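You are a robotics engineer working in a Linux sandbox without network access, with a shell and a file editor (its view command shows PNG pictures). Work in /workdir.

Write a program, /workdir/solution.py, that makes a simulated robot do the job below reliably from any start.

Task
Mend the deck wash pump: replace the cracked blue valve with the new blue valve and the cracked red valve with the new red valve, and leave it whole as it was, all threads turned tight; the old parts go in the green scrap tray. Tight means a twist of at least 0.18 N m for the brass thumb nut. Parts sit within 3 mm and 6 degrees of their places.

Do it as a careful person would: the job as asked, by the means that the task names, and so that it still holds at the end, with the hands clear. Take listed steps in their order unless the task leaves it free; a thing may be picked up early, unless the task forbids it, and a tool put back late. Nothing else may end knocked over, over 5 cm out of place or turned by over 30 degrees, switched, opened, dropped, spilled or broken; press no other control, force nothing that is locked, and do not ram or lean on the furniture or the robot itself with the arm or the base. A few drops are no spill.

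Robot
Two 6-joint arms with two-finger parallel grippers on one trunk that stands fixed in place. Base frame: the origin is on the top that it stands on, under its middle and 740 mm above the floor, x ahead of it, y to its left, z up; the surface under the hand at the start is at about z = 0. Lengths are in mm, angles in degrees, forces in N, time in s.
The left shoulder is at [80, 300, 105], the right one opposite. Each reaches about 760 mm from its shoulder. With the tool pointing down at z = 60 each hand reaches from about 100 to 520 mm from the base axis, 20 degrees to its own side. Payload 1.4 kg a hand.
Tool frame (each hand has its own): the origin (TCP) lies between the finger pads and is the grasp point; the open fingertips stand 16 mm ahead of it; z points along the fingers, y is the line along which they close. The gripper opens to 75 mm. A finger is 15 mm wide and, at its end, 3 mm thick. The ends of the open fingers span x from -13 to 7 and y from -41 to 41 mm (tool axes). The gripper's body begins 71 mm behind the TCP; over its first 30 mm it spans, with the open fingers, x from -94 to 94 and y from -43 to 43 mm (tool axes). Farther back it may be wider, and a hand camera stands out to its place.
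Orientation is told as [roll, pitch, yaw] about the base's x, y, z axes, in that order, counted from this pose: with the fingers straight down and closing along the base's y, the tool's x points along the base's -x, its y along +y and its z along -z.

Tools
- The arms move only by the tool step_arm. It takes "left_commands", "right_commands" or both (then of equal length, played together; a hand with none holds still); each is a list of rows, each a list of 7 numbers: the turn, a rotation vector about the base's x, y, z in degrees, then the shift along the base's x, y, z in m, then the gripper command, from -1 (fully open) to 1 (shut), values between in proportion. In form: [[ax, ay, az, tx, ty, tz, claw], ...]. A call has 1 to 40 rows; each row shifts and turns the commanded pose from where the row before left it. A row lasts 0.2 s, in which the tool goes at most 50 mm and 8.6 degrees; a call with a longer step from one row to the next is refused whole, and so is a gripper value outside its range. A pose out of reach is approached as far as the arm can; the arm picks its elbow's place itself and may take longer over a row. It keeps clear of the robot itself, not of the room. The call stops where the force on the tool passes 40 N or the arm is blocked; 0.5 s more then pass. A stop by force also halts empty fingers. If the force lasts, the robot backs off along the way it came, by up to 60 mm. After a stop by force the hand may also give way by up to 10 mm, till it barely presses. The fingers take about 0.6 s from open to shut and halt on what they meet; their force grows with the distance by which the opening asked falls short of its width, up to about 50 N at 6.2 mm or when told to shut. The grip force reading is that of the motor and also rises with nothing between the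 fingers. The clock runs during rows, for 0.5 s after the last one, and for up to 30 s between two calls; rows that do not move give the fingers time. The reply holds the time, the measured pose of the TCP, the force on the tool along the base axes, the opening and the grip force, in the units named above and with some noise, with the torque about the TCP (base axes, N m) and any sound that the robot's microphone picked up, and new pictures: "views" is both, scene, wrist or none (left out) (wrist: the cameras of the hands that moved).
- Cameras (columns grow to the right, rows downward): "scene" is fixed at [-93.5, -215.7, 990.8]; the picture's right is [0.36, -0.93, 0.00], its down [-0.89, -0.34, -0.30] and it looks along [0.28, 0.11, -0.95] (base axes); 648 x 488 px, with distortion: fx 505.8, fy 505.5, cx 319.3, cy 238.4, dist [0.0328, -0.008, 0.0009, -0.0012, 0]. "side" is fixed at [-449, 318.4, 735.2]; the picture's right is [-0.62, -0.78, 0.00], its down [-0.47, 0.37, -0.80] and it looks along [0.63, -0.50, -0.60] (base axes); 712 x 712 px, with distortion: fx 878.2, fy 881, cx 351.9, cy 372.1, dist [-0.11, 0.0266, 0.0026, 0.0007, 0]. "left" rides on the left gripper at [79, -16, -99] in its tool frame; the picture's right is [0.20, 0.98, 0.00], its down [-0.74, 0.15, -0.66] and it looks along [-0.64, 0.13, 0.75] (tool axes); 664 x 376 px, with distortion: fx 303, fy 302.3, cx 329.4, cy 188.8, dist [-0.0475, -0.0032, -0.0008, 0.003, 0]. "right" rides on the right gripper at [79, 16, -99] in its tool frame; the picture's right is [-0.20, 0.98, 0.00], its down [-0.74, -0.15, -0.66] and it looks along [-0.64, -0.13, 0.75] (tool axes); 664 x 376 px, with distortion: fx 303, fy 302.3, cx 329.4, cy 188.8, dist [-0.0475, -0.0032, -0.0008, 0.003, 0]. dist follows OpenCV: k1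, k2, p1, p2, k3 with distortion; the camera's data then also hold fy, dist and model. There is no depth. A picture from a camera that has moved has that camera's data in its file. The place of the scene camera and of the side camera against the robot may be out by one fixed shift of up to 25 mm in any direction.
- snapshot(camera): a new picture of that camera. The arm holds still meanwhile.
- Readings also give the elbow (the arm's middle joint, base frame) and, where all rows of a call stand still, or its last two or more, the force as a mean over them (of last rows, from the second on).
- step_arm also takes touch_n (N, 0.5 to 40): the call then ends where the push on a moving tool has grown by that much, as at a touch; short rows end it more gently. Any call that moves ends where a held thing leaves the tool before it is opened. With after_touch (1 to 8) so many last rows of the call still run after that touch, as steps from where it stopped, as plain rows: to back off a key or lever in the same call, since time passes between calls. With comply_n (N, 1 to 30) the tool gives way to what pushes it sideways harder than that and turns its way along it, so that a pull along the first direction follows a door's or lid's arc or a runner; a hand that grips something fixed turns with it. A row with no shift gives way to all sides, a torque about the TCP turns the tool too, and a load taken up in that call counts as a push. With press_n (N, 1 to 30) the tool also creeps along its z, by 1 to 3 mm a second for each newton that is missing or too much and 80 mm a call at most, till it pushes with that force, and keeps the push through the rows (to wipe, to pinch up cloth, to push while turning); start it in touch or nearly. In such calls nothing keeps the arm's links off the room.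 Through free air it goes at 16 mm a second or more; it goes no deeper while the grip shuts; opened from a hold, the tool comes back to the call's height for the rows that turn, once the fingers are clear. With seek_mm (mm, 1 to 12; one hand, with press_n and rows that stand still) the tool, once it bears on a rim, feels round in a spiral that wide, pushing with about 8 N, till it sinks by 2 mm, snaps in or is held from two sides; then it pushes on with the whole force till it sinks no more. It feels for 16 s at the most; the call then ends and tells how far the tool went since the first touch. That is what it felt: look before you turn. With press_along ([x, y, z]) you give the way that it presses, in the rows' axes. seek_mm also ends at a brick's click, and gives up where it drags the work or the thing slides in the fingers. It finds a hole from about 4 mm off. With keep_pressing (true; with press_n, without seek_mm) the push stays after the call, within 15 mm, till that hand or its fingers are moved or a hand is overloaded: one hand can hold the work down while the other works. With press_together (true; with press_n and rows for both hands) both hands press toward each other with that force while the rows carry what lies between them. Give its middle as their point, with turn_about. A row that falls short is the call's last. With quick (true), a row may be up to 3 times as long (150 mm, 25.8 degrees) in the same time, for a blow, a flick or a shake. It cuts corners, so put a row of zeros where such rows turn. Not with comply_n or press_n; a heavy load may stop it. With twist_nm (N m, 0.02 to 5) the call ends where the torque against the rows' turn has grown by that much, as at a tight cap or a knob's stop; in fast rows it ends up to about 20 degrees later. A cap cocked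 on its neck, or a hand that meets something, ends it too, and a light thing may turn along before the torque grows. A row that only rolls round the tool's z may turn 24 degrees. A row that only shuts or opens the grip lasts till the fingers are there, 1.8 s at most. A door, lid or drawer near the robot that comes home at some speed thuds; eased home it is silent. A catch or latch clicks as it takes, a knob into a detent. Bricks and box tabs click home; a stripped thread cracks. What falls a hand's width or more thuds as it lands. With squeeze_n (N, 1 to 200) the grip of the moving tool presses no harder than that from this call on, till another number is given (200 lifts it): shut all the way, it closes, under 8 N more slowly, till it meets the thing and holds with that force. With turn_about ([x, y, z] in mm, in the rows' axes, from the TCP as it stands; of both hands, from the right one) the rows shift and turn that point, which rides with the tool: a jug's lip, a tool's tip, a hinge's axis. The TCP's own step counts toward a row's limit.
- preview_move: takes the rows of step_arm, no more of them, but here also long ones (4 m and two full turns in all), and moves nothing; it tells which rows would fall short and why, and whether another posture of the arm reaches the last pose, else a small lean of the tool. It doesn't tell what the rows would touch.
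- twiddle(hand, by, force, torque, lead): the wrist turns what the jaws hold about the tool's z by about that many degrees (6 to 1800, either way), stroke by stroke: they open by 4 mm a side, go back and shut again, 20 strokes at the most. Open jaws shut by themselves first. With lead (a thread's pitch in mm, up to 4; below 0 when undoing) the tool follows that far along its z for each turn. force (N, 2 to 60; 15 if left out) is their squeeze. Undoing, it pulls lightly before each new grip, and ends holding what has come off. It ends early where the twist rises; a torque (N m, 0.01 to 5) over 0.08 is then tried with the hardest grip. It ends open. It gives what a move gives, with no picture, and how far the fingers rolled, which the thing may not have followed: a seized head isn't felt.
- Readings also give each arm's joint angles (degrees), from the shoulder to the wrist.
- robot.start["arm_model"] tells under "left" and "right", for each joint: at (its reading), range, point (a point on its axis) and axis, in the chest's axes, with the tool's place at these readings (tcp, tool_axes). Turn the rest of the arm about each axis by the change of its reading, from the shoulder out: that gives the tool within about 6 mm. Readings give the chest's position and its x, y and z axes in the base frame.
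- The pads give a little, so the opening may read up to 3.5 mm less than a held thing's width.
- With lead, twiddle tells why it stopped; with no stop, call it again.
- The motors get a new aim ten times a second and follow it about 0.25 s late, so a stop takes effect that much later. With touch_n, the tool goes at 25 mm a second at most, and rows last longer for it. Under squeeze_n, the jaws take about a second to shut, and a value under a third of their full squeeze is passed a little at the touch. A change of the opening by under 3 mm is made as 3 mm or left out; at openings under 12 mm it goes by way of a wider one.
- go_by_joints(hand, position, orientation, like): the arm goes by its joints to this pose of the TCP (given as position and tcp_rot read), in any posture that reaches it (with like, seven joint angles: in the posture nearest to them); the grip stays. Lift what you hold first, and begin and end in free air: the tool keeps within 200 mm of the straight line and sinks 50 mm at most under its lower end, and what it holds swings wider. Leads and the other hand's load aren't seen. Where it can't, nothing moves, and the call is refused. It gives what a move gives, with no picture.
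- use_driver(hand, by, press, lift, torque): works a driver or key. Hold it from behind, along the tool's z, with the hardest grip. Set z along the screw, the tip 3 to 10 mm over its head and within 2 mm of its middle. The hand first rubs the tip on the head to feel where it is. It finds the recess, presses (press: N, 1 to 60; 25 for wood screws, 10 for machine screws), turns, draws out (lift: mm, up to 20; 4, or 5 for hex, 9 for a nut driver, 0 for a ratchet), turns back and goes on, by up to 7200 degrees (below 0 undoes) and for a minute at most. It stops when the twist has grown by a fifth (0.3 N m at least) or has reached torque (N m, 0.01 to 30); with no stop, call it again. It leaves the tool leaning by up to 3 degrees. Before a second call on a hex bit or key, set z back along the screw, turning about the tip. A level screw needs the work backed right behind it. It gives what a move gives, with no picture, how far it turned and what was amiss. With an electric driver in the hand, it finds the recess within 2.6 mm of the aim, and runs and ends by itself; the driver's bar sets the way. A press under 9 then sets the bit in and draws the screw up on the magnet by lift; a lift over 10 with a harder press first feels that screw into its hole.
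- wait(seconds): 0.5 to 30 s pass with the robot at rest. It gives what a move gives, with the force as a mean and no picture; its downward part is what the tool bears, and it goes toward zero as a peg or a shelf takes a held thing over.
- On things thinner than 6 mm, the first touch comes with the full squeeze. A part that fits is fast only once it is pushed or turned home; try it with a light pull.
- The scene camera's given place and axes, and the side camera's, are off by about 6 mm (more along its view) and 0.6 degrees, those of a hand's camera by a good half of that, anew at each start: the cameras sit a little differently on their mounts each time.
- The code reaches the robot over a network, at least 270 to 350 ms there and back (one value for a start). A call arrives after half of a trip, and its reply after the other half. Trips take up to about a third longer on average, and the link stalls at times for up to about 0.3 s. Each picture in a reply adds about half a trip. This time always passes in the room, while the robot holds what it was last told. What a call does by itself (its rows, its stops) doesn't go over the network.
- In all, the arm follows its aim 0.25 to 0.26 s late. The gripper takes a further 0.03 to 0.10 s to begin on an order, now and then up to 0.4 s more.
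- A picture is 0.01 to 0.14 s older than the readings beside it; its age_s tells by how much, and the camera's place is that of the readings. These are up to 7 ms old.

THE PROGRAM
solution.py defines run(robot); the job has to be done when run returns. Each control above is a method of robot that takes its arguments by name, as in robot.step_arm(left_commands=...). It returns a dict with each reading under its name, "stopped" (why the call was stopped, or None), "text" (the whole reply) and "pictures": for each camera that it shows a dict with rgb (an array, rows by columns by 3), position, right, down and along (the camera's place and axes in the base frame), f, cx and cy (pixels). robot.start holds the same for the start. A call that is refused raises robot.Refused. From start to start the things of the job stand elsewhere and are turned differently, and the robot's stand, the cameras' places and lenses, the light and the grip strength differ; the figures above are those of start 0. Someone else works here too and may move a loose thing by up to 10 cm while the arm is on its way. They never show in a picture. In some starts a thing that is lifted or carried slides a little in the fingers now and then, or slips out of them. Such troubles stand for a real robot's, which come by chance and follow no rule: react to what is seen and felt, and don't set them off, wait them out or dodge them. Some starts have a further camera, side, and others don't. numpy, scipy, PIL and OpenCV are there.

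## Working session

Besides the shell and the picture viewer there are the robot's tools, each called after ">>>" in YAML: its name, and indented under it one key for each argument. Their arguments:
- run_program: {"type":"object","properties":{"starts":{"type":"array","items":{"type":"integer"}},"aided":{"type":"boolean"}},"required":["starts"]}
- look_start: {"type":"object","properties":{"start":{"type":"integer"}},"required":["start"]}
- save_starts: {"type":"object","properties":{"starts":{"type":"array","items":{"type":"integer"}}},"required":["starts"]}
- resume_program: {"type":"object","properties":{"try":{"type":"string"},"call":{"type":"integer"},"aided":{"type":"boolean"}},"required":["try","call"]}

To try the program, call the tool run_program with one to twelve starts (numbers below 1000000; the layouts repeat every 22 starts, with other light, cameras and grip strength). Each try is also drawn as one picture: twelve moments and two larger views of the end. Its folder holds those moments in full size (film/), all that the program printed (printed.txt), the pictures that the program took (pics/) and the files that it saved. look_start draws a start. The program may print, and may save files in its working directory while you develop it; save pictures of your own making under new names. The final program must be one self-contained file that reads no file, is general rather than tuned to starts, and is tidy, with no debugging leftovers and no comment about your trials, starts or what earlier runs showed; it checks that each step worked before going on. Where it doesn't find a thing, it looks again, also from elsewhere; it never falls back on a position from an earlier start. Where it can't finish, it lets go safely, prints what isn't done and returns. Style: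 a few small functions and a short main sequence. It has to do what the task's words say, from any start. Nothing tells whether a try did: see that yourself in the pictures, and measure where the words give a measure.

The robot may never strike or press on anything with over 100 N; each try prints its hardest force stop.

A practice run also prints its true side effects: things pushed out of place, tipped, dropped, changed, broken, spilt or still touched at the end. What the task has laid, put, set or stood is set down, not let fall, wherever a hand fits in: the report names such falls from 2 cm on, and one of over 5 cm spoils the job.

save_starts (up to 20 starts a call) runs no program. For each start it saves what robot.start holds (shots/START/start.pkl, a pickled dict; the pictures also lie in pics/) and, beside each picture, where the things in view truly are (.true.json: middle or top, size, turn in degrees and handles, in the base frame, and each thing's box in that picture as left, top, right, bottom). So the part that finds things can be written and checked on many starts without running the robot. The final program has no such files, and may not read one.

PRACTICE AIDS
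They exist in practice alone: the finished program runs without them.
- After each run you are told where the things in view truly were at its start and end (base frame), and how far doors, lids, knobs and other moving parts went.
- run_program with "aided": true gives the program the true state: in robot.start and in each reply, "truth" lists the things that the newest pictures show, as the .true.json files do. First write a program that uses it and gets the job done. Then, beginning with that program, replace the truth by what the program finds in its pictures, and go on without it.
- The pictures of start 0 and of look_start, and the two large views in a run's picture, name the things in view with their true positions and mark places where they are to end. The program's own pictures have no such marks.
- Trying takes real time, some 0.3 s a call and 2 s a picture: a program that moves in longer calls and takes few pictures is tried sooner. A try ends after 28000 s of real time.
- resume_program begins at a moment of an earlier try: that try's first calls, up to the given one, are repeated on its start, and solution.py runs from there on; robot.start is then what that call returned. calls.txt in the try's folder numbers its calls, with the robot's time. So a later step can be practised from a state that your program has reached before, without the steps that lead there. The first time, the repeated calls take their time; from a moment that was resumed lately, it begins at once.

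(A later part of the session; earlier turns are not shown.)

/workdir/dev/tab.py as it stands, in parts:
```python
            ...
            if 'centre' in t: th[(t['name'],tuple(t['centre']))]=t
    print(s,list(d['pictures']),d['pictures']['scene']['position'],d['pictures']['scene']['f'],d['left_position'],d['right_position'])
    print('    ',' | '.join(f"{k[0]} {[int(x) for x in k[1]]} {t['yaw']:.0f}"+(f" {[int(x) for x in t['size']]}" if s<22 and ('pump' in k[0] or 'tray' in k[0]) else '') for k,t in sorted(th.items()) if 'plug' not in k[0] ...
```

View /workdir/view/m.png

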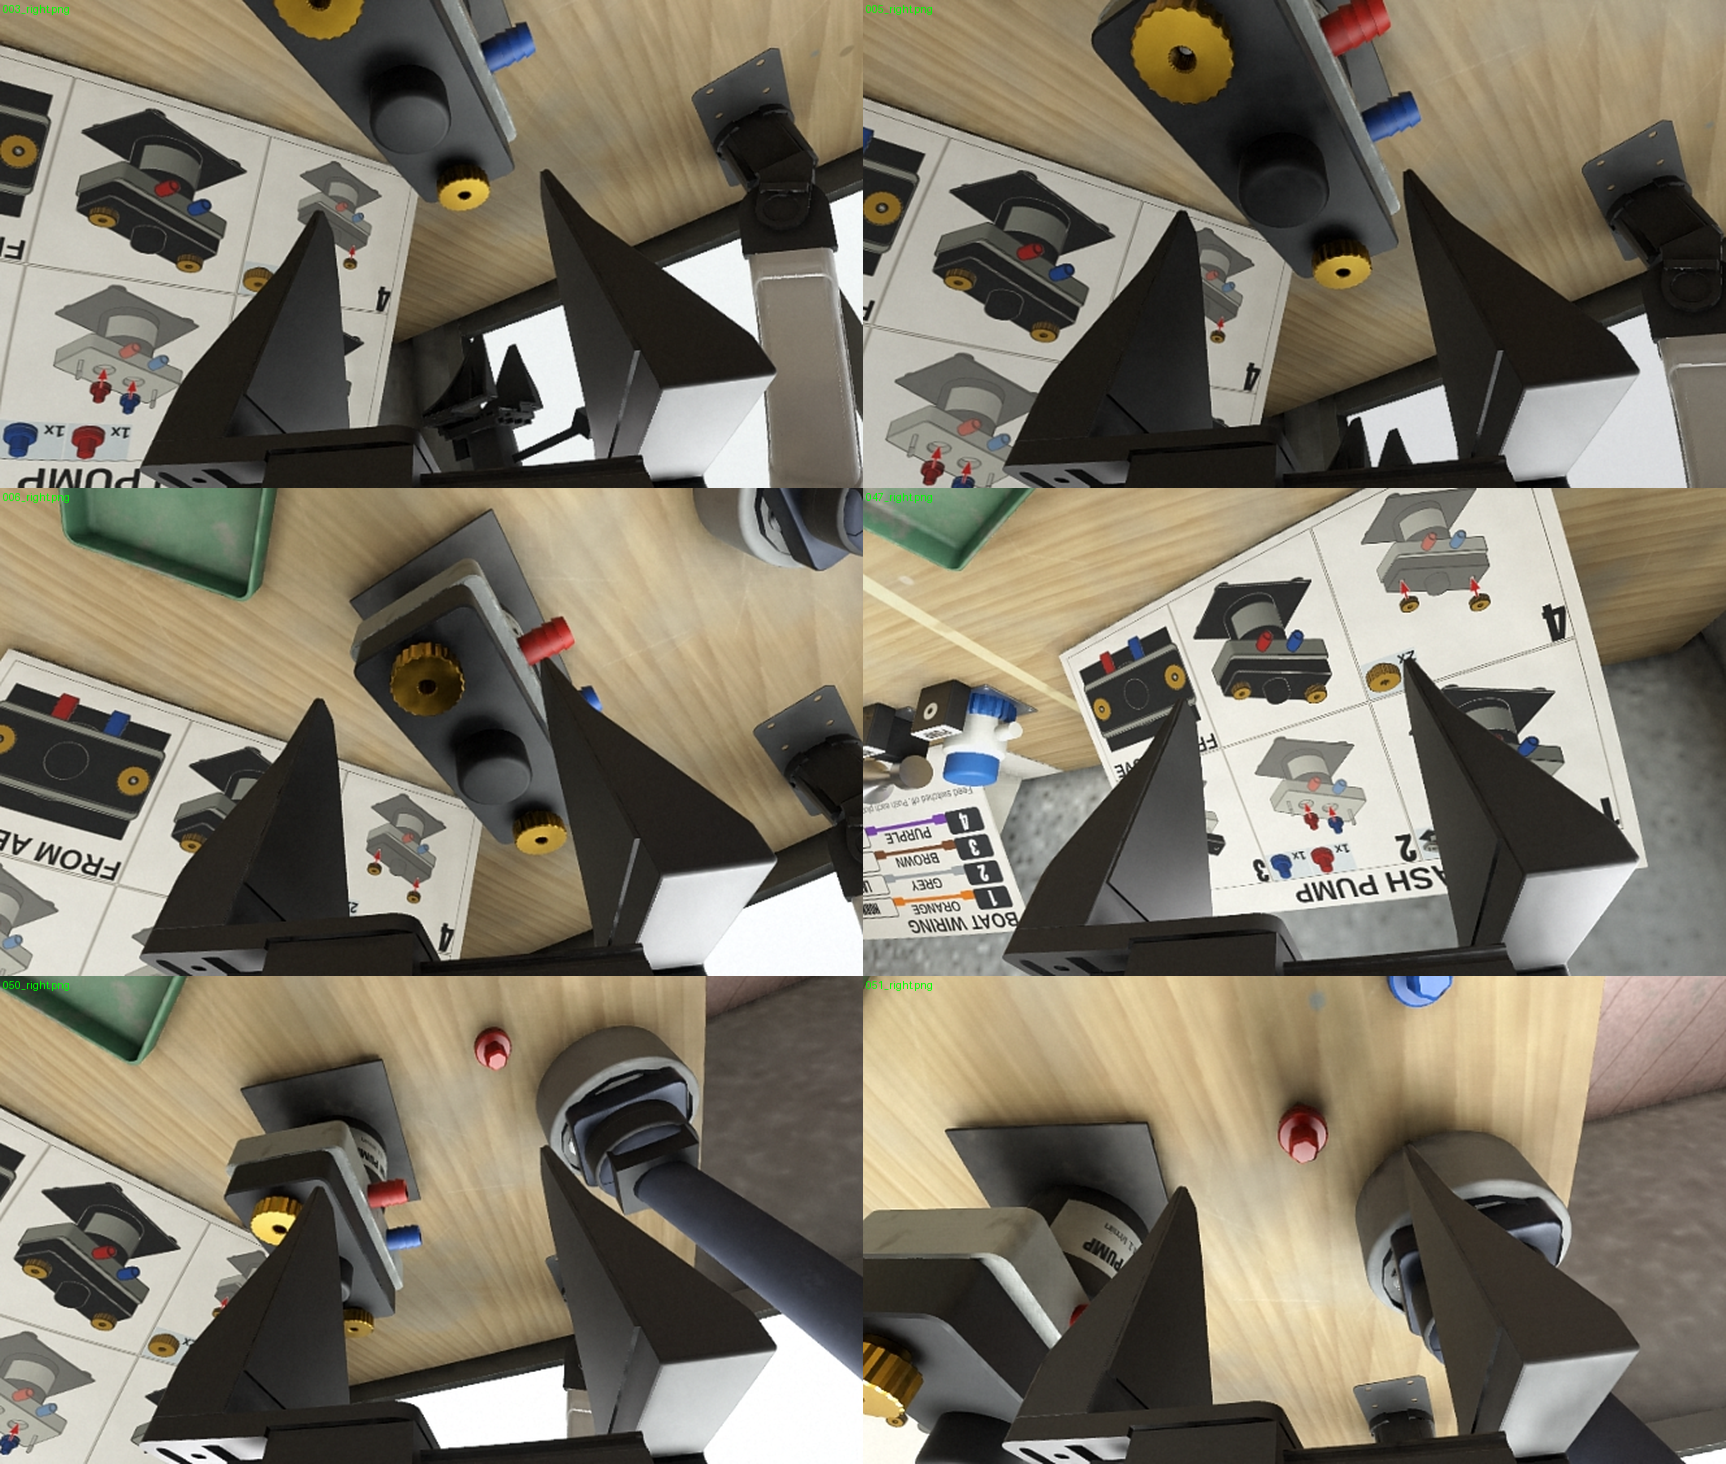

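```bash
cd /workdir; cat > dev/lib.py <<'E'
import numpy as np, pickle, cv2
from scipy.spatial.transform import Rotation as Rot
np.set_printoptions(precision=2,suppress=True,linewidth=160)
R0=np.diag([-1.,1,-1])
BASE={'left':np.array([60,300.]),'right':np.array([60,-300.])}
def ori(yaw,lean,az=None):
    az=yaw if az is None else az
    return (Rot.from_euler('z',az,degrees=True)*Rot.from_euler('y',-lean,degrees=True)*Rot.from_euler('z',yaw-az,degrees=True)).as_matrix()@R0
def azim(s,p): d=np.array(p[:2])-BASE[s]; return np.degrees(np.arctan2(d[1],d[0]))
class Rec:
    """Records every reply."""
    def __init__(s,robot): s.r=robot; s.start=robot.start; s.Refused=robot.Refused; s.f=open('log.pkl','wb'); s.put('start',{},robot.start)
    def put(s,n,k,r): pickle.dump((n,k,r),s.f); s.f.flush()
    def __getattr__(s,n):
        def f(**k):
            r=getattr(s.r,n)(**k); s.put(n,k,r); return r
        return f
def load(run):
    import glob
    f=open(glob.glob(f'/workdir/runs/{run}*/log.pkl')[0],'rb'); out=[]
    while True:
        try: out.append(pickle.load(f))
        except EOFError: return out
def pose(r,s): return np.array(r[s+'_position']), Rot.from_euler('xyz',r[s+'_tcp_rot'],degrees=True).as_matrix()@R0
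def extra(r): return ' | '.join(l for l in r['text'].split('\n') if not l.startswith(('left_','right_','chest','time_s')) and 'allow a turn' not in l)
class X:
    def __init__(s,robot):
        s.robot=Rec(robot); s.last=robot.start; s.cmd={h:pose(s.last,h) for h in BASE}; s.claw={h:-1 for h in BASE}
    def show(s,h,r,tag=''):
        s.last=r; a,b=pose(r,h); p,R=s.cmd[h]
        print(tag,h,'t',r['time_s'],'at',a,'err',a-p,Rot.from_matrix(b@R.T).as_rotvec(degrees=True).round(1),'q',r[h+'_joint angles'],'F',r[h+'_ft_force'],'M',r[h+'_wrist_torque'],'w',r[h+'_grip_width'],r[h+'_grip_force'],r['stopped'],extra(r))
    def go(s,h,p,R=None,views='none',claw=None,step=30,still=0,**k):
        p0,Ra=s.cmd[h]; p=np.array(p,float); R=Ra if R is None else R
        if claw is not None: s.claw[h]=claw
        rv=Rot.from_matrix(R@Ra.T).as_rotvec(degrees=True)
        n=int(max(1,np.ceil(np.linalg.norm(p-p0)/step),np.ceil(np.linalg.norm(rv)/8)))
        rows=[[*(rv/n),*((p-p0)/n/1000),s.claw[h]]]*n+[[0]*6+[s.claw[h]]]*still
        r=s.robot.step_arm(**{h+'_commands':[[float(x) for x in w] for w in rows]},views=views,**k); s.cmd[h]=(p,R)
        s.show(h,r); return r
    def sync(s,h): s.cmd[h]=pose(s.last,h)
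def truth(r,name): return [t for t in r['truth'] if t['name']==name and 'centre' in t]
E
cat > solution.py <<'E'
import sys; sys.path.insert(0,'/workdir/dev')
from lib import *
def run(robot):
    x=X(robot); rng=np.random.default_rng(1)
    c=np.array(truth(robot.start,'black pump head')[0]['centre'])
    for h,sg in (('right',-1),('left',1)):
        x.go(h,[230,sg*290,190],ori(0,10))
        x.go(h,[170,sg*170,190],ori(-sg*50,10))
        for i in range(22 if h=='right' else 14):
            p=c+[rng.uniform(-10,50),sg*rng.uniform(0,150),rng.uniform(45,70)]
            az=azim(h,p); 
            x.go(h,p,ori(az+rng.uniform(-45,45),rng.uniform(4,15),az),'wrist',still=2)
        x.go(h,[170,sg*170,190],ori(-sg*50,10))
        for p in ([170,sg*170,130],[150,sg*170,90],[170,sg*170,190]):
            x.go(h,p,ori(azim(h,p),0),'wrist',still=2)
        x.go(h,[230,sg*290,190],ori(0,10))
E
```

```text
(no output)
```

>>> run_program:
  starts: [0,1,4]
  aided: true

```text
start 0: the program ran to its end; ended at 118 s after 50 calls; force stops 0; side effects: none; picture: runs/004_start0/film.png
truly, at the start (base frame, mm): deck wash pump middle [199.0, -50.0, 65.0], turned -107.0 degrees; new blue valve middle [1.0, -126.0, 13.0], turned -89.0 degrees; new red valve middle [63.0, -74.0, 13.0], turned -58.0 degrees; black pump head middle [201.0, -50.0, 120.0], turned -107.0 degrees; brass thumb nut middle [218.0, 5.0, 130.0], turned -107.0 degrees; brass thumb nut middle [184.0, -106.0, 130.0], turned -107.0 degrees; green scrap tray top [241.0, -246.0, 4.0], turned 109.0 degrees; green scrap tray middle [241.0, -246.0, 13.0], turned -71.0 degrees; pump leaflet middle [467.0, -85.0, 133.0], turned -75.0 degrees; brown plug middle [342.0, -523.0, 7.0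], turned 0.0 degrees; purple plug middle [256.0, -523.0, 7.0], turned 0.0 degrees; orange plug middle [299.0, -547.0, 7.0], turned 0.0 degrees; grey plug middle [213.0, -547.0, 7.0], turned 0.0 degrees
truly, at the end (base frame, mm): deck wash pump middle [199.0, -50.0, 65.0], turned -107.0 degrees; new blue valve middle [1.0, -126.0, 13.0], turned -89.0 degrees; new red valve middle [63.0, -74.0, 13.0], turned -58.0 degrees; black pump head middle [201.0, -50.0, 120.0], turned -107.0 degrees; brass thumb nut middle [218.0, 5.0, 130.0], turned -107.0 degrees; brass thumb nut middle [184.0, -106.0, 130.0], turned -107.0 degrees; green scrap tray top [241.0, -246.0, 4.0], turned 109.0 degrees; green scrap tray middle [241.0, -246.0, 13.0], turned -71.0 degrees; purple plug middle [256.0, -523.0, 7.0], turned 0.0 degrees; grey plug middle [213.0, -547.0, 7.0], turned 0.0 degrees; brown plug middle [342.0, -523.0, 7.0], turned 0.0 degrees; orange plug middle [299.0, -547.0, 7.0], turned 0.0 degrees; pump leaflet middle [467.0, -85.0, 133.0], turned -75.0 degrees
1, 0.4] M [0.0, 0.03, 0.0] w 75.0 0.2 None 
 left t 91.7 at [234.6  -1.2 180.9] err [-3.51  4.55 -3.32] [-0.4 -0.8 -4.3] q [60.2, 23.4, 0.0, 62.5, 87.7, 90.2, -1.6] F [1.0, -2.1, 2.3] M [0.03, -0.01, -0.01] w 75.0 0.1 None left hand out of reach, approached as far as the arm can: row 5 (row 5: joint 4 at its end (1 is at the shoulder); short by 7.0 mm and 4.0 degrees)
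 left t 94.0 at [244.5  14.  168.9] err [-4.4   3.75 -3.48] [ 0.1 -0.9 -4.3] q [54.2, 20.0, 0.0, 70.3, 83.9, 90.1, 24.2] F [0.6, -0.2, 0.1] M [0.01, 0.02, -0.04] w 75.0 0.1 None 
 left t 97.0 at [229.9 -16.7 171.1] err [-5.12  5.13 -3.71] [-0.2 -0.6 -3.4] q [64.9, 16.5, 0.0, 74.5, 75.3, 90.4, -24.2] F [-0.3, -1.0, 1.0] M [-0.02, 0.02, 0.01] w 75.0 0.3 None 
 left t 99.9 at [212.3 100.8 178.5] err [-2.1   4.6  -2.13] [ 0.2 -1.3 -4.3] q [50.7, -3.6, 0.0, 95.0, 78.2, 89.9, 10.9] F [1.1, -0.5, 0.2] M [0.0, -0.02, -0.02] w 75.0 0.0 None 
 left t 102.7 at [205.3  14.7 184.7] err [-4.24  5.37 -3.82] [-0.2 -0.7 -3.2] q [66.9, 6.3, 0.0, 83.9, 74.5, 90.8, -26.2] F [-0.6, 0.3, -1.1] M [0.02, 0.0, 0.0] w 75.0 0.1 None 
 left t 104.8 at [233.2   8.2 178.5] err [-3.3   4.23 -2.54] [-0.4 -1.1 -4.1] q [61.2, 17.6, 0.0, 71.1, 82.2, 90.4, -12.9] F [-1.3, 1.4, -0.7] M [-0.02, 0.0, -0.05] w 75.0 0.1 None 
 left t 107.5 at [217.7 -42.6 172.7] err [-3.53  4.89 -4.64] [-0.  -1.1 -4.1] q [61.5, 26.9, 0.0, 59.5, 85.9, 90.0, 34.7] F [0.6, -0.8, 0.4] M [0.0, -0.04, -0.01] w 75.0 0.0 None 
 left t 110.1 at [166.5 172.2 186.8] err [-3.5  2.2 -3.2] [-0.3 -1.1 -3.6] q [51.1, -21.2, 0.0, 106.4, 83.8, 90.2, -2.6] F [0.7, -0.3, 1.3] M [-0.01, 0.01, 0.01] w 75.0 0.0 None 
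 left t 111.9 at [164.9 176.2 126.2] err [-5.1  6.2 -3.8] [-0.1 -0.7 -3.7] q [50.9, -14.9, 0.0, 117.2, 77.2, 90.5, -2.6] F [0.3, -1.1, 0.6] M [0.03, 0.02, 0.03] w 75.0 0.1 None 
 left t 113.8 at [146.2 175.7  86.4] err [-3.8  5.7 -3.6] [-0.3 -0.4 -4.1] q [56.4, -17.0, 0.0, 127.7, 68.8, 90.1, -3.0] F [-0.4, -0.1, 0.1] M [-0.02, 0.01, 0.0] w 75.0 0.0 None 
 left t 115.7 at [163.6 174.1 173.9] err [ -6.4   4.1 -16.1] [-0.9 -0.7 -4.4] q [51.3, -14.1, 0.0, 105.5, 87.4, 90.0, -2.9] F [-1.2, 0.5, -1.7] M [-0.03, -0.03, 0.03] w 75.0 0.1 None left hand out of reach, approached as far as the arm can: row 4 (row 4: joint 4 at its end (1 is at the shoulder); short by 12.0 mm and 1.0 degrees)
 left t 118.1 at [223.1 293.9 176. ] err [ -6.9   3.9 -14. ] [ 1.  -0.4 -3.4] q [3.2, -22.1, 0.0, 109.6, 82.1, 90.9, -0.4] F [-0.9, -1.3, -1.4] M [0.02, 0.02, 0.03] w 75.0 0.1 None

start 1: the program ran to its end; ended at 115 s after 50 calls; force stops 0; side effects: none; picture: runs/004_start1/film.png
truly, at the start (base frame, mm): deck wash pump middle [164.0, -21.0, 65.0], turned -89.0 degrees; new blue valve middle [55.0, -108.0, 13.0], turned -88.0 degrees; new red valve middle [166.0, -163.0, 13.0], turned -82.0 degrees; black pump head middle [166.0, -21.0, 120.0], turned -89.0 degrees; brass thumb nut middle [165.0, 37.0, 130.0], turned -89.0 degrees; brass thumb nut middle [168.0, -79.0, 130.0], turned -89.0 degrees; green scrap tray top [203.0, -257.0, 4.0], turned 86.0 degrees; green scrap tray middle [203.0, -257.0, 13.0], turned -94.0 degrees; brown plug middle [342.0, -523.0, 7.0], turned 0.0 degrees; purple plug middle [256.0, -523.0, 7.0], turned 0.0 degrees; orange plug middle [299.0, -547.0, 7.0], turned 0.0 degrees; pump leaflet middle [497.0, -9.0, 133.0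], turned -94.0 degrees; grey plug middle [213.0, -547.0, 7.0], turned 0.0 degrees
truly, at the end (base frame, mm): deck wash pump middle [164.0, -21.0, 65.0], turned -89.0 degrees; new blue valve middle [55.0, -108.0, 13.0], turned -88.0 degrees; new red valve middle [166.0, -163.0, 13.0], turned -82.0 degrees; black pump head middle [166.0, -21.0, 120.0], turned -89.0 degrees; brass thumb nut middle [165.0, 37.0, 130.0], turned -89.0 degrees; brass thumb nut middle [168.0, -79.0, 130.0], turned -89.0 degrees; green scrap tray top [203.0, -257.0, 4.0], turned 86.0 degrees; green scrap tray middle [203.0, -257.0, 13.0], turned -94.0 degrees; purple plug middle [256.0, -523.0, 7.0], turned 0.0 degrees; grey plug middle [213.0, -547.0, 7.0], turned 0.0 degrees; brown plug middle [342.0, -523.0, 7.0], turned 0.0 degrees; orange plug middle [299.0, -547.0, 7.0], turned 0.0 degrees; pump leaflet middle [497.0, -9.0, 133.0], turned -94.0 degrees
0.03, -0.02, 0.03] w 75.0 0.1 None 
 left t 87.2 at [159.1  53.8 168.3] err [-1.53  1.53 -2.02] [0.1 0.1 0.2] q [73.0, -1.0, 0.0, 95.1, 76.6, 90.8, -27.9] F [0.6, 0.3, 0.6] M [0.02, 0.02, 0.0] w 75.0 0.1 None 
 left t 89.7 at [203.6  24.8 184.8] err [0.49 1.55 0.58] [ 0.1 -0.2 -0.2] q [62.3, 14.9, 0.0, 73.2, 86.3, 90.2, 1.7] F [0.3, -1.2, 0.4] M [0.02, -0.01, -0.03] w 75.0 0.0 None 
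 left t 92.1 at [213.8  40.1 170.8] err [-0.1   0.85 -1.58] [ 0.3 -0.1 -0.4] q [55.5, 11.3, 0.0, 81.1, 82.5, 89.7, 26.9] F [0.4, -1.8, 0.9] M [0.03, 0.01, -0.01] w 75.0 0.1 None 
 left t 95.0 at [197.8   8.1 173. ] err [-2.22  0.93 -1.81] [0.2 0.2 0.1] q [67.8, 9.0, 0.0, 83.2, 74.8, 90.7, -20.7] F [0.4, -0.9, 1.1] M [0.01, 0.02, 0.01] w 75.0 0.1 None 
 left t 97.8 at [179.5 125.1 179. ] err [ 0.1  -0.1  -1.63] [-0.  -0.4 -0.5] q [52.6, -11.6, 0.0, 101.8, 79.9, 89.7, 13.9] F [0.4, -0.9, 0.7] M [0.0, -0.02, -0.04] w 75.0 0.1 None 
 left t 100.6 at [173.9  40.6 185.7] err [-0.64  2.27 -2.82] [0.1 0.1 0.5] q [70.3, -0.9, 0.0, 91.1, 75.1, 91.0, -22.5] F [-0.9, 1.6, -0.7] M [-0.02, 0.03, 0.01] w 75.0 0.0 None 
 left t 102.5 at [203.7  34.5 178.2] err [ 2.2   1.53 -2.84] [-0.2 -0.3 -0.2] q [63.2, 9.5, 0.0, 81.3, 80.8, 90.4, -9.8] F [-0.5, 0.7, -0.7] M [-0.02, -0.04, -0.03] w 75.0 0.1 None 
 left t 105.2 at [186.8 -16.8 175.6] err [ 0.57  1.69 -1.74] [-0.3 -0.3 -0.3] q [63.4, 17.3, 0.0, 72.4, 82.7, 89.5, 37.3] F [-1.0, 1.6, -1.2] M [0.0, 0.01, 0.01] w 75.0 0.0 None 
 left t 107.5 at [168.7 167.9 188.7] err [-1.3 -2.1 -1.3] [-0.1 -0.2  0.2] q [50.6, -19.5, 0.0, 105.0, 84.3, 90.2, 0.8] F [0.5, -0.8, 0.6] M [-0.01, 0.0, 0.02] w 75.0 0.1 None 
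 left t 109.2 at [170.  170.1 127.9] err [ 0.   0.1 -2.1] [ 0.2 -0.4  0.1] q [50.0, -12.8, 0.0, 115.2, 77.5, 90.4, 0.3] F [0.0, 0.6, 1.2] M [0.02, 0.0, 0.02] w 75.0 0.1 None 
 left t 110.9 at [148.7 171.7  87.7] err [-1.3  1.7 -2.3] [ 0.2 -0.1 -0.1] q [55.5, -15.4, 0.0, 126.4, 69.1, 90.2, 0.1] F [0.4, -0.3, 0.8] M [-0.02, 0.02, 0.02] w 75.0 0.1 None 
 left t 112.7 at [170.7 170.6 173.8] err [  0.7   0.6 -16.2] [-0.3 -0.3 -0.4] q [49.6, -11.9, 0.0, 103.9, 87.6, 90.0, -0.6] F [-0.6, 0.1, 0.5] M [0.04, -0.03, -0.01] w 75.0 0.2 None left hand out of reach, approached as far as the arm can: row 4 (row 4: joint 4 at its end (1 is at the shoulder); short by 15.0 mm and 1.0 degrees)
 left t 115.1 at [227.2 292.3 173.4] err [ -2.8   2.3 -16.6] [ 0.5 -0.2 -0.6] q [2.9, -21.1, 0.0, 109.6, 81.3, 90.9, 2.2] F [0.8, 0.4, -0.5] M [0.04, 0.03, 0.0] w 75.0 0.1 None

start 4: the program ran to its end; ended at 115 s after 50 calls; force stops 0; side effects: none; picture: runs/004_start4/film.png
truly, at the start (base frame, mm): deck wash pump middle [168.0, -39.0, 65.0], turned -84.0 degrees; new blue valve middle [176.0, -230.0, 13.0], turned -76.0 degrees; new red valve middle [127.0, -169.0, 13.0], turned -83.0 degrees; black pump head middle [170.0, -39.0, 120.0], turned -84.0 degrees; brass thumb nut middle [165.0, 19.0, 130.0], turned -84.0 degrees; brass thumb nut middle [176.0, -96.0, 130.0], turned -84.0 degrees; green scrap tray top [296.0, -231.0, 4.0], turned 86.0 degrees; green scrap tray middle [296.0, -231.0, 13.0], turned -94.0 degrees; brown plug middle [342.0, -523.0, 7.0], turned 0.0 degrees; purple plug middle [256.0, -523.0, 7.0], turned 0.0 degrees; orange plug middle [299.0, -547.0, 7.0], turned 0.0 degrees; pump leaflet middle [501.0, -89.0, 133.0], turned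 -99.0 degrees; grey plug middle [213.0, -547.0, 7.0], turned 0.0 degrees
truly, at the end (base frame, mm): deck wash pump middle [168.0, -39.0, 65.0], turned -84.0 degrees; new blue valve middle [176.0, -230.0, 13.0], turned -76.0 degrees; new red valve middle [127.0, -169.0, 13.0], turned -83.0 degrees; black pump head middle [170.0, -39.0, 120.0], turned -84.0 degrees; brass thumb nut middle [165.0, 19.0, 130.0], turned -84.0 degrees; brass thumb nut middle [176.0, -96.0, 130.0], turned -84.0 degrees; green scrap tray top [296.0, -231.0, 4.0], turned 86.0 degrees; green scrap tray middle [296.0, -231.0, 13.0], turned -94.0 degrees; purple plug middle [256.0, -523.0, 7.0], turned 0.0 degrees; grey plug middle [213.0, -547.0, 7.0], turned 0.0 degrees; brown plug middle [342.0, -523.0, 7.0], turned 0.0 degrees; orange plug middle [299.0, -547.0, 7.0], turned 0.0 degrees; pump leaflet middle [501.0, -89.0, 133.0], turned -99.0 degrees
, 0.01] w 75.0 0.0 None 
 left t 86.7 at [164.   34.3 169.7] err [-0.63  0.03 -0.62] [0.  0.6 0.2] q [73.0, 3.3, 0.0, 90.3, 77.0, 90.3, -28.4] F [0.6, 0.7, -0.3] M [-0.01, 0.03, 0.03] w 75.0 0.0 None 
 left t 89.3 at [208.6   5.5 183.5] err [ 1.49  0.25 -0.72] [-0.1 -0.3 -0. ] q [63.1, 19.4, 0.0, 67.5, 87.2, 90.2, 1.9] F [-1.2, 1.0, -0.9] M [-0.03, -0.07, 0.0] w 75.0 0.0 None 
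 left t 91.5 at [219.1  22.1 170.5] err [ 1.2   0.85 -1.88] [ 0.3 -0.1 -0.1] q [56.5, 15.5, 0.0, 76.0, 83.4, 89.8, 27.2] F [0.3, -1.0, 1.0] M [0.04, -0.03, -0.03] w 75.0 0.0 None 
 left t 94.4 at [204.2  -9.5 172.5] err [ 0.18  1.33 -2.31] [0.2 0.1 0.3] q [68.0, 13.2, 0.0, 78.3, 75.5, 90.7, -21.0] F [1.1, -1.8, 1.8] M [0.01, 0.04, 0.02] w 75.0 0.0 None 
 left t 97.2 at [185.7 106.7 178.3] err [ 2.3  -0.5  -2.33] [-0.1 -0.5 -0.1] q [54.2, -7.9, 0.0, 98.8, 78.9, 89.8, 14.0] F [0.8, -2.0, 1.1] M [-0.01, -0.02, -0.04] w 75.0 0.1 None 
 left t 100.0 at [178.6  22.6 187. ] err [ 0.06  2.27 -1.52] [0.  0.1 0.1] q [70.6, 3.1, 0.0, 86.8, 75.4, 90.8, -23.3] F [-1.5, -0.1, -1.4] M [-0.02, 0.04, 0.0] w 75.0 0.1 None 
 left t 102.0 at [207.9  16.  179.3] err [ 2.4   1.03 -1.74] [-0.3 -0.3 -0.3] q [64.0, 13.7, 0.0, 75.8, 81.9, 90.2, -10.0] F [-1.1, 1.7, -0.1] M [-0.04, -0.01, 0.0] w 75.0 0.1 None 
 left t 104.6 at [192.7 -36.  176.1] err [ 2.47  0.49 -1.24] [-0.1 -0.3 -0.3] q [64.0, 22.7, 0.0, 65.0, 85.0, 89.6, 37.3] F [-0.8, 1.6, -1.6] M [-0.05, 0.0, 0.03] w 75.0 0.1 None 
 left t 107.0 at [171.9 169.6 188.1] err [ 1.9 -0.4 -1.9] [-0.2 -0.2  0.2] q [49.3, -19.3, 0.0, 105.0, 84.0, 89.9, -0.4] F [-0.4, -0.6, -0.4] M [-0.01, -0.03, -0.02] w 75.0 0.0 None 
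 left t 108.6 at [170.  171.1 130.2] err [0.  1.1 0.2] [-0.3 -0.3 -0. ] q [49.6, -13.2, 0.0, 115.0, 77.8, 90.0, -0.2] F [-0.1, 0.3, -0.5] M [0.02, -0.01, 0.0] w 75.0 0.1 None 
 left t 110.3 at [150.5 171.9  90.2] err [0.5 1.9 0.2] [0.1 0.1 0.1] q [54.9, -15.2, 0.0, 125.6, 69.7, 90.0, -0.4] F [0.7, -0.5, 0.7] M [0.01, 0.03, 0.0] w 75.0 0.0 None 
 left t 112.1 at [168.7 169.3 173.7] err [ -1.3  -0.7 -16.3] [-0.4 -0.3 -0.8] q [50.3, -12.1, 0.0, 104.2, 87.4, 90.0, -0.3] F [-0.7, -0.8, 0.6] M [0.02, 0.0, 0.02] w 75.0 0.1 None left hand out of reach, approached as far as the arm can: row 4 (row 4: joint 4 at its end (1 is at the shoulder); short by 15.0 mm and 1.0 degrees)
 left t 114.5 at [227.1 291.  173.2] err [ -2.9   1.  -16.8] [ 0.6 -0.  -0.9] q [3.5, -20.9, 0.0, 109.5, 81.4, 91.0, 2.5] F [-1.3, -0.3, -0.9] M [-0.02, -0.01, -0.01] w 75.0 0.1 None
```

```bash
cd /workdir; cat > dev/sfm.py <<'E'
import sys; sys.path.insert(0,'/workdir/dev')
from lib import *
from scipy.optimize import least_squares
from scipy.sparse import lil_matrix
def K(p): return np.array([[p['f'],0,p['cx']],[0,p.get('fy',p['f']),p['cy']],[0,0,1]])
def camR(p):
    M=np.c_[p['right'],p['down'],p['along']]; u,_,v=np.linalg.svd(M); return u@v
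def undist(p,uv): return cv2.undistortPoints(np.array(uv,float).reshape(-1,1,2),K(p),np.array(p.get('dist',np.zeros(5)),float)).reshape(-1,2)
def proj(p,R,t,P):
    return cv2.projectPoints(((np.array(P,float).reshape(-1,3)-t)@R).reshape(-1,1,3),np.zeros(3),np.zeros(3),K(p),np.array(p['dist'],float))[0].reshape(-1,2)
def views(run):
    out=[]
    for n,k,r in load(run)[1:]:
        for h in ('left','right'):
            if h in r.get('pictures',{}): out.append((h,r,r['pictures'][h]))
    return out
def ortho(p,R,t,z=0,x0=-100,x1=450,y0=-400,y1=400,s=1.):
    xs,ys=np.meshgrid(np.arange(x0,x1,s),np.arange(y0,y1,s)); P=np.c_[xs.ravel(),ys.ravel(),np.full(xs.size,z)]
    C=(P-t)@R; ok=(C[:,2]>10)&(np.abs(C[:,0])<1.3*C[:,2])&(np.abs(C[:,1])<.8*C[:,2])
    uv=proj(p,R,t,P); uv[~ok]=-9
    return cv2.remap(p['rgb'],uv.reshape(*xs.shape,2).astype(np.float32),None,cv2.INTER_LINEAR)
def solve(run):
    V=views(run); sift=cv2.SIFT_create(3000,contrastThreshold=0.012)
    F=[]
    med={h:np.median([cv2.cvtColor(v[2]['rgb'],cv2.COLOR_RGB2GRAY) for v in V if v[0]==h],0) for h in('left','right')}
    for h,r,p in V:
        g=cv2.cvtColor(p['rgb'],cv2.COLOR_RGB2GRAY)
        m=np.full(g.shape,255,np.uint8)
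        poly=np.array([[100,376],[140,290],[243,155],[258,160],[275,322],[440,340],[410,125],[425,125],[605,275],[570,376]])
        if h=='left': poly[:,0]=660-poly[:,0]
        cv2.fillPoly(m,[poly],0); m=cv2.erode(m,np.ones((11,11)))
        kp,de=sift.detectAndCompute(g,m); uv=np.array([k.pt for k in kp])-0.25
        F.append((undist(p,uv),de))
    par={}
    def find(a):
        while par.setdefault(a,a)!=a: a=par[a]
        return a
    bf=cv2.BFMatcher()
    for i in range(len(V)):
        for j in range(i):
            m=[a for a,b in bf.knnMatch(F[i][1],F[j][1],k=2) if a.distance<.7*b.distance]
            if len(m)<15: continue
            a=np.array([F[i][0][x.queryIdx] for x in m]);b=np.array([F[j][0][x.trainIdx] for x in m])
            E,inl=cv2.findEssentialMat(a,b,np.eye(3),cv2.RANSAC,.999,0.7/300)
            if inl is None or inl.sum()<15: continue
            for x,o in zip(m,inl.ravel()):
                if o: par[find((i,x.queryIdx))]=find((j,x.trainIdx))
    tr={}
    for a in list(par): tr.setdefault(find(a),[]).append(a)
    tr=[t for t in tr.values() if len(t)>=3 and len({a for a,_ in t})==len(t)]
    Rs=np.array([camR(v[2]) for v in V]); ts=np.array([v[2]['position'] for v in V],float)
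    def tri(t):
        A=np.zeros((3,3));b=np.zeros(3)
        for i,k in t:
            d=Rs[i]@np.r_[F[i][0][k],1]; d/=np.linalg.norm(d); M=np.eye(3)-np.outer(d,d); A+=M;b+=M@ts[i]
        return np.linalg.solve(A,b),np.linalg.eigvalsh(A)[0]
    X=[tri(t) for t in tr]; keep=[i for i,(x,e) in enumerate(X) if e>.01 and np.linalg.norm(x)<900]
    tr=[tr[i] for i in keep]; X=np.array([X[i][0] for i in keep])
    ci=np.array([i for t in tr for i,_ in t]); pi=np.array([n for n,t in enumerate(tr) for _ in t]); ob=np.array([F[i][0][k] for t in tr for i,k in t])
    R_0,t_0=Rs.copy(),ts.copy(); n=len(V)
    for it in range(40):
        C=np.einsum('nij,ni->nj',Rs[ci],X[pi]-ts[ci]); e=(C[:,:2]/C[:,2:]-ob)*300
        sg=max(.5,20*.7**it); w=1/(1+(e**2).sum(1)/sg**2)**2; w[C[:,2]<20]=0
        Jp=np.zeros((len(C),2,3)); Jp[:,0,0]=Jp[:,1,1]=300/C[:,2]; Jp[:,:,2]=-300*C[:,:2]/C[:,2:]**2
        JX=Jp@Rs[ci].transpose(0,2,1); D=X[pi]-ts[ci]
        Jc=np.concatenate([np.cross(JX,D[:,None,:]),-JX],2)
        U=np.zeros((n,6,6));gc=np.zeros((n,6));Vv=np.tile(np.eye(3)*1e-4,(len(X),1,1));gp=np.zeros((len(X),3));W=np.zeros((len(X),n,6,3))
        np.add.at(U,ci,w[:,None,None]*Jc.transpose(0,2,1)@Jc);np.add.at(gc,ci,w[:,None]*np.einsum('nij,ni->nj',Jc,e))
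        np.add.at(Vv,pi,w[:,None,None]*JX.transpose(0,2,1)@JX);np.add.at(gp,pi,w[:,None]*np.einsum('nij,ni->nj',JX,e))
        W[pi,ci]=w[:,None,None]*Jc.transpose(0,2,1)@JX; W=W.reshape(len(X),n*6,3)
        pw=np.r_[[1/.2**2]*3,[1/40**2]*3]; U+=np.diag(pw); gc+=pw*np.c_[Rot.from_matrix(Rs@R_0.transpose(0,2,1)).as_rotvec(),ts-t_0]
        Vi=np.linalg.inv(Vv); WV=W@Vi
        from scipy.linalg import block_diag
        S=block_diag(*U)-WV.transpose(1,0,2).reshape(n*6,-1)@W.transpose(1,0,2).reshape(n*6,-1).T
        dc=-np.linalg.solve(S,gc.ravel()-np.einsum('pij,pj->i',WV,gp))
        X-=np.einsum('pij,pj->pi',Vi,gp+np.einsum('pij,i->pj',W,dc)); dc=dc.reshape(n,6)
        Rs=Rot.from_rotvec(dc[:,:3]).as_matrix()@Rs; ts=ts+dc[:,3:]
    print(len(X),'points, median px',np.median(np.hypot(*e.T)),'inliers',np.bincount(ci[w>.2],minlength=n))
    good=np.bincount(pi[w>.2],minlength=len(X))>=3
    pickle.dump((Rs,ts,X[good]),open(f'/workdir/dev/sfm_{run}.pkl','wb'))
    return V,Rs,ts,X[good]
if __name__=='__main__':
    for run in sys.argv[1:]:
        V,Rs,ts,X=solve(run)
        for (h,r,p),R,t in zip(V,Rs,ts): print(h,np.array(r[h+'_joint angles']),Rot.from_matrix(R@camR(p).T).as_rotvec(degrees=True),t-p['position'])
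        print(np.histogram(X[:,2],np.arange(-30,30,3))[0])
E
time python3 dev/sfm.py 004_start0
```

```text
1245 points, median px 0.19946690440646356 inliers [154 123 115  98  91 139  85 116 139 120 168 152 112 117 163 116 122  95  90 139 161  73 115  24 147 107 110 104  79 120 139  99  99  82  92 100 115 105  83
  33  18  58]
right [ 41.6 -14.7   0.  106.6  81.1  90.9 -32.2] [ 2.1   1.93 -2.58] [ 6.36  0.9  -4.64]
right [ 39.9  -9.    0.  100.8  83.7  90.2  -3.7] [ 2.    1.89 -2.72] [ 8.64  3.19 -1.11]
right [ 47.9  -3.2   0.   96.1  80.   90.4 -21.5] [ 1.67  2.07 -2.8 ] [ 6.79  2.24 -2.68]
right [51.7  4.7  0.  87.7 80.7 89.6 22.8] [ 1.43  2.16 -2.84] [9.61 6.11 2.16]
right [ 56.4  -4.8   0.   97.1  73.3  91.8 -36.4] [ 1.29  2.43 -2.68] [ 5.27  1.67 -3.54]
right [ 38.9 -10.1   0.  102.6  73.   88.8  25.1] [ 2.28  2.31 -2.26] [11.31  5.28  2.16]
right [ 58.6   2.7   0.   88.3  78.2  90.4 -21.1] [ 1.16  2.34 -2.62] [ 5.46  2.38 -1.88]
right [52.4 14.7  0.  74.8 85.7 90.3  3.1] [ 1.34  1.95 -2.6 ] [7.33 5.61 0.33]
right [ 31.1 -14.8   0.  104.1  77.7  89.2  17. ] [ 2.64  2.04 -2.42] [11.93  4.08  1.24]
right [41.8 -9.7  0.  99.5 77.4 88.8 26.4] [ 2.15  2.26 -2.55] [10.99  4.71  2.33]
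right [ 42.7  -7.9   0.  100.8  80.8  90.4 -21.4] [ 1.99  2.01 -2.88] [ 7.42  2.32 -3.13]
right [ 49.7 -17.5   0.  104.4  83.8  91.  -26. ] [ 1.78  2.12 -2.61] [ 5.64  0.55 -3.64]
right [ 62.7   2.    0.   89.   76.   90.9 -16.5] [ 1.08  2.43 -2.48] [ 4.96  2.16 -1.42]
right [ 60.7  -5.    0.   96.1  74.6  91.1 -22.4] [ 1.21  2.48 -2.22] [ 4.34  2.13 -2.61]
right [50.7 -8.1  0.  96.7 80.8 89.9  5.6] [ 1.6   2.24 -2.41] [7.43 3.78 0.34]
right [ 54.9 -17.8   0.  104.5  79.8  91.4 -22.8] [ 1.63  2.38 -2.55] [ 4.86  0.45 -3.23]
right [47.6 -1.6  0.  91.9 76.6 89.4 22. ] [ 1.81  2.33 -2.24] [9.18 5.35 2.28]
right [ 41.4 -15.3   0.  106.7  81.1  89.8   9.7] [ 2.06  2.06 -2.6 ] [ 9.15  4.04 -0.1 ]
right [46.2  4.3  0.  88.3 80.6 89.4 38.1] [ 1.74  2.09 -2.73] [11.91  6.02  3.45]
right [54.8  2.2  0.  88.8 77.3 89.8  9.6] [ 1.41  2.37 -2.53] [7.32 5.05 0.98]
right [49.7 -5.1  0.  94.4 77.6 90.4 -9.2] [ 1.8   2.38 -2.42] [ 6.33  3.45 -1.14]
right [ 55.7  -7.4   0.  100.7  80.   90.7 -36.4] [ 1.37  2.13 -2.86] [ 5.37 -0.08 -4.19]
right [ 50.3 -12.5   0.  114.5  78.1  90.1   0.5] [ 1.48  1.7  -2.85] [ 6.74  3.33 -2.22]
right [ 55.5 -14.5   0.  125.5  69.3  90.1   0.5] [ 1.25  1.73 -2.96] [ 6.68  2.95 -3.12]
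right [ 50.4 -11.7   0.  104.   87.7  90.1  -0.1] [ 1.47  1.66 -2.77] [ 6.64  2.77 -1.22]
left [64.  21.1  0.  67.7 79.2 89.7 20.8] [-3.44 -2.91 -0.44] [-13.45  -7.87   0.45]
left [62.7 13.9  0.  76.8 80.3 89.7 13.3] [-3.52 -2.88 -0.68] [-14.45  -6.26   1.08]
left [ 55.    4.4   0.   85.6  81.1  90.1 -10.2] [-3.37 -3.51 -0.49] [-9.75 -3.02  3.13]
left [ 67.4  25.7   0.   61.1  85.6  90.3 -16.8] [-3.92 -2.45 -0.66] [-11.04  -7.27  -0.94]
left [56.9  5.3  0.  84.1 78.  89.4 20.9] [-3.15 -3.47 -0.67] [-13.44  -5.42   3.49]
left [53.4 11.7  0.  76.5 82.1 89.6 15. ] [-3.04 -3.71 -0.58] [-11.55  -4.34   2.54]
left [ 68.2   8.2   0.   84.9  77.5  90.5 -28.5] [-4.02 -2.23 -0.45] [-10.4   -5.87   2.54]
left [60.2 23.4  0.  62.5 87.7 90.2 -1.6] [-3.37 -3.26 -0.79] [-11.67  -5.94  -0.47]
left [54.2 20.   0.  70.3 83.9 90.1 24.2] [-3.   -3.59 -0.76] [-12.78  -4.68   0.46]
left [ 64.9  16.5   0.   74.5  75.3  90.4 -24.2] [-3.69 -2.76 -0.39] [-8.84 -6.53  1.78]
left [50.7 -3.6  0.  95.  78.2 89.9 10.9] [-2.92 -3.99 -0.61] [-12.09  -2.14   4.51]
left [ 66.9   6.3   0.   83.9  74.5  90.8 -26.2] [-3.94 -2.59 -0.38] [-10.23  -6.51   4.08]
left [ 61.2  17.6   0.   71.1  82.2  90.4 -12.9] [-3.58 -3.15 -0.65] [-10.02  -5.44   0.96]
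left [61.5 26.9  0.  59.5 85.9 90.  34.7] [-3.23 -2.98 -0.67] [-14.84  -8.27   0.43]
left [ 50.9 -14.9   0.  117.2  77.2  90.5  -2.6] [-3.3  -3.78 -0.72] [-13.2    3.     3.98]
left [ 56.4 -17.    0.  127.7  68.8  90.1  -3. ] [-3.76 -3.22 -0.74] [-14.41   4.46   2.88]
left [ 51.3 -14.1   0.  105.5  87.4  90.   -2.9] [-3.41 -3.62 -0.75] [-13.2    1.12   5.26]
[ 0  0  1  0  4  8 51 31 31 30 40 52 32  8 12  9  2  6  9]
real	1m12.851s
user	1m22.221s
sys	0m0.694s
```

```bash
cd /workdir; cat > dev/fitarm.py <<'E'
import sys; sys.path.insert(0,'/workdir/dev')
from sfm import *
def chain(model,q):
    m=model; R=np.eye(3); t=np.zeros(3); A=[];P=[]
    for i in (0,1,3,4,5,6):
        a=np.array(m['axis'][i]); a=a/np.linalg.norm(a); p=np.array(m['point'][i])
        A.append(R@a);P.append(R@p+t+[0,0,105])
        r=Rot.from_rotvec(a*np.radians(q[i]-m['at'][i])).as_matrix()
        t=t+R@(p-r@p); R=R@r
    return np.array(A),np.array(P),R@np.array(m['tcp'])+t+[0,0,105],R@np.array(m['tool_axes']).T
def plane(X):
    best=None; rng=np.random.default_rng(0); Y=X[np.abs(X[:,2])<40]
    for _ in range(2000):
        a,b,c=Y[rng.choice(len(Y),3,replace=False)]; n=np.cross(b-a,c-a); n/=np.linalg.norm(n)+1e-9
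        if abs(n[2])<.98: continue
        inl=np.abs((Y-a)@n)<1.
        if best is None or inl.sum()>best.sum(): best=inl
    Z=Y[best]; n=np.linalg.svd(Z-Z.mean(0))[2][2]; return Z.mean(0),n*np.sign(n[2]),best.sum()
for run in sys.argv[1:]:
    V=views(run); Rs,ts,X=pickle.load(open(f'/workdir/dev/sfm_{run}.pkl','rb')); st=load(run)[0][2]
    c,n,k=plane(X); print('plane',c,n,k)
    ch=[chain(st['arm_model'][h],r[h+'_joint angles']) for h,r,p in V]
    print('fk vs read',np.abs([ch[i][2]-r[h+'_position'] for i,(h,r,p) in enumerate(V)]).max(0))
    print('cam in tool',[((np.array([(p['position']-pose(r,h)[0])@pose(r,h)[1] for h,r,p in V if h==H])).mean(0),np.array([(p['position']-pose(r,h)[0])@pose(r,h)[1] for h,r,p in V if h==H]).std(0)) for H in('left','right')])
    def pred(x,i):
        h,r,p=V[i]; y=x[7:][(h=='left')*14:][:14]; A,P,tcp,TR=ch[i]
        R=camR(p); t=np.array(p['position'],float)
        t=t+TR@y[6:9]; R=R@Rot.from_rotvec(np.radians(y[9:12])).as_matrix()
        dq=y[:6].copy(); dq[1]+=y[12]*(np.linalg.norm((tcp-P[1])[:2])-300)/100; dq[2]+=y[13]*(np.linalg.norm((tcp-P[2])[:2])-200)/100
        for j in range(5,-1,-1):
            Q=Rot.from_rotvec(A[j]*np.radians(dq[j])).as_matrix(); R=Q@R; t=Q@(t-P[j])+P[j]
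        return R,t
    def res(x,full=False):
        G=Rot.from_rotvec(np.radians(x[:3])).as_matrix(); out=[]
        for i in range(len(V)):
            R,t=pred(x,i); out.append(np.r_[Rot.from_matrix(G@Rs[i]@R.T).as_rotvec(degrees=True)/.15,((1+x[6]/100)*G@ts[i]+x[3:6]-t)/.5])
        if full: return np.array(out)*[.15,.15,.15,.5,.5,.5]
        pr=np.r_[[3]*6,[2]*3,[.3]*3,.3,.3]
        return np.r_[np.ravel(out),x[7:21]/pr,x[21:]/pr,(G@n)[:2]/.001,((1+x[6]/100)*G@c+x[3:6])[2]/.2]
    s=least_squares(res,np.zeros(35),loss='soft_l1'); x=s.x
    print('gauge',x[:7]);print('right',x[7:21]);print('left',x[21:]); E=res(x,True); print('rms',E.std(0)); 
    if len(sys.argv)<3: print(E)
    G=Rot.from_rotvec(np.radians(x[:3])).as_matrix()
    pickle.dump((G@Rs,(1+x[6]/100)*ts@G.T+x[3:6]),open(f'/workdir/dev/true_{run}.pkl','wb'))
E
(python3 dev/sfm.py 004_start1 >/dev/null & python3 dev/sfm.py 004_start4 > /dev/null; wait); python3 dev/fitarm.py 004_start0 004_start1 004_start4
```

```text
plane [275.44 -93.07  -2.53] [ 0.01 -0.02  1.  ] 116
fk vs read [0.32 0.49 0.59]
cam in tool [(array([ 79.46, -16.  , -99.62]), array([0.2 , 0.21, 0.23])), (array([ 79.12,  16.54, -99.85]), array([0.19, 0.22, 0.12]))]
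gauge [-1.29 -0.13 -3.22  8.6  -4.54 -0.31 -2.54]
right [-2.94  0.01  1.01 -0.1  -1.22  3.09 -2.59 -0.71  1.33  0.09  0.04  0.1   0.13  0.19]
left [ 2.88  0.36 -0.36 -5.42  0.06 -1.05  3.99  0.49 -2.94 -0.39  0.11  0.06  0.23 -0.  ]
rms [0.09 0.1  0.13 0.5  0.47 0.37]
plane [ 279.18 -114.98   -6.86] [0.04 0.01 1.  ] 74
fk vs read [0.52 0.41 0.49]
cam in tool [(array([ 79.41, -15.91, -99.58]), array([0.25, 0.21, 0.14])), (array([ 79.02,  16.57, -99.88]), array([0.22, 0.19, 0.15]))]
gauge [ 0.41 -1.58 -2.15  9.48  8.88  0.05 -0.9 ]
right [ 0.94  0.23 -0.02 -1.61  1.75  2.94  2.73  1.05 -4.15 -0.17  0.15  0.1   0.17  0.15]
left [ 0.12  0.5  -0.64 -0.29  0.65 -2.49 -1.22 -0.75 -1.8  -0.15 -0.03  0.05  0.16  0.03]
rms [0.07 0.06 0.12 0.46 0.34 0.24]
plane [262.09 -54.93  -7.61] [ 0.04 -0.    1.  ] 77
fk vs read [0.44 0.57 0.41]
cam in tool [(array([ 79.26, -16.92, -99.62]), array([0.3 , 0.19, 0.17])), (array([ 79.09,  16.14, -99.84]), array([0.18, 0.16, 0.14]))]
gauge [-0.15 -1.85  2.34 11.36 -5.75 -1.05 -2.06]
right [ 1.52  0.59 -0.59 -1.5   2.09 -1.47 -1.46  1.43 -1.45  0.23  0.37  0.11  0.16  0.01]
left [-0.47  0.17  0.75 -0.77  1.08  3.03 -2.86  0.23  0.53 -0.4   0.14  0.09  0.21  0.09]
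rms [0.09 0.07 0.1  0.41 0.32 0.41]
```

```bash
cd /workdir; cat > dev/rect.py <<'E'
import sys; sys.path.insert(0,'/workdir/dev')
from sfm import *
def rect(p,R,t,o,ex,ey,xr,yr,s=4,grid=10):
    xs,ys=np.meshgrid(np.arange(xr[0],xr[1],1/s),np.arange(yr[1],yr[0],-1/s))
    P=o+xs.reshape(-1,1)*ex+ys.reshape(-1,1)*ey
    C=(P-t)@R; ok=(C[:,2]>10)&(np.abs(C[:,0])<1.3*C[:,2])&(np.abs(C[:,1])<.8*C[:,2])
    uv=proj(p,R,t,P); uv[~ok]=-9
    return cv2.remap(p['rgb'],uv.reshape(*xs.shape,2).astype(np.float32),None,cv2.INTER_CUBIC)
def ticks(im,xr,yr,s=4,grid=10):
    im=im.copy()
    for x in range(-200,200,grid):
        for y in range(-200,200,grid):
            cv2.circle(im,(int(round((x-xr[0])*s)),int(round((yr[1]-y)*s))),1 if x and y else 2,(0,255,0),-1)
    return im
def save(im,name='m'): cv2.imwrite(f'/workdir/view/{name}.png',im[...,::-1])
def gam(im,g=.6): return (255*(im/255.)**g).astype(np.uint8)
def tile(ims,cols):
    h=max(i.shape[0] for i in ims);w=max(i.shape[1] for i in ims)
    W=np.zeros((h*((len(ims)+cols-1)//cols),w*cols,3),np.uint8)
    for k,i in enumerate(ims): W[k//cols*h:,k%cols*w:][:i.shape[0],:i.shape[1]]=i
    return W
E
python3 - <<'E'
import sys; sys.path.insert(0,'/workdir/dev')
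from rect import *
V=views('004_start1')
save(tile([gam(cv2.resize(V[i][2]['rgb'][:260,130:530],None,fx=2.2,fy=2.2,interpolation=cv2.INTER_CUBIC),.7) for i in (1,3,8,23,27,39)],2))
E
```

```text
(no output)
```

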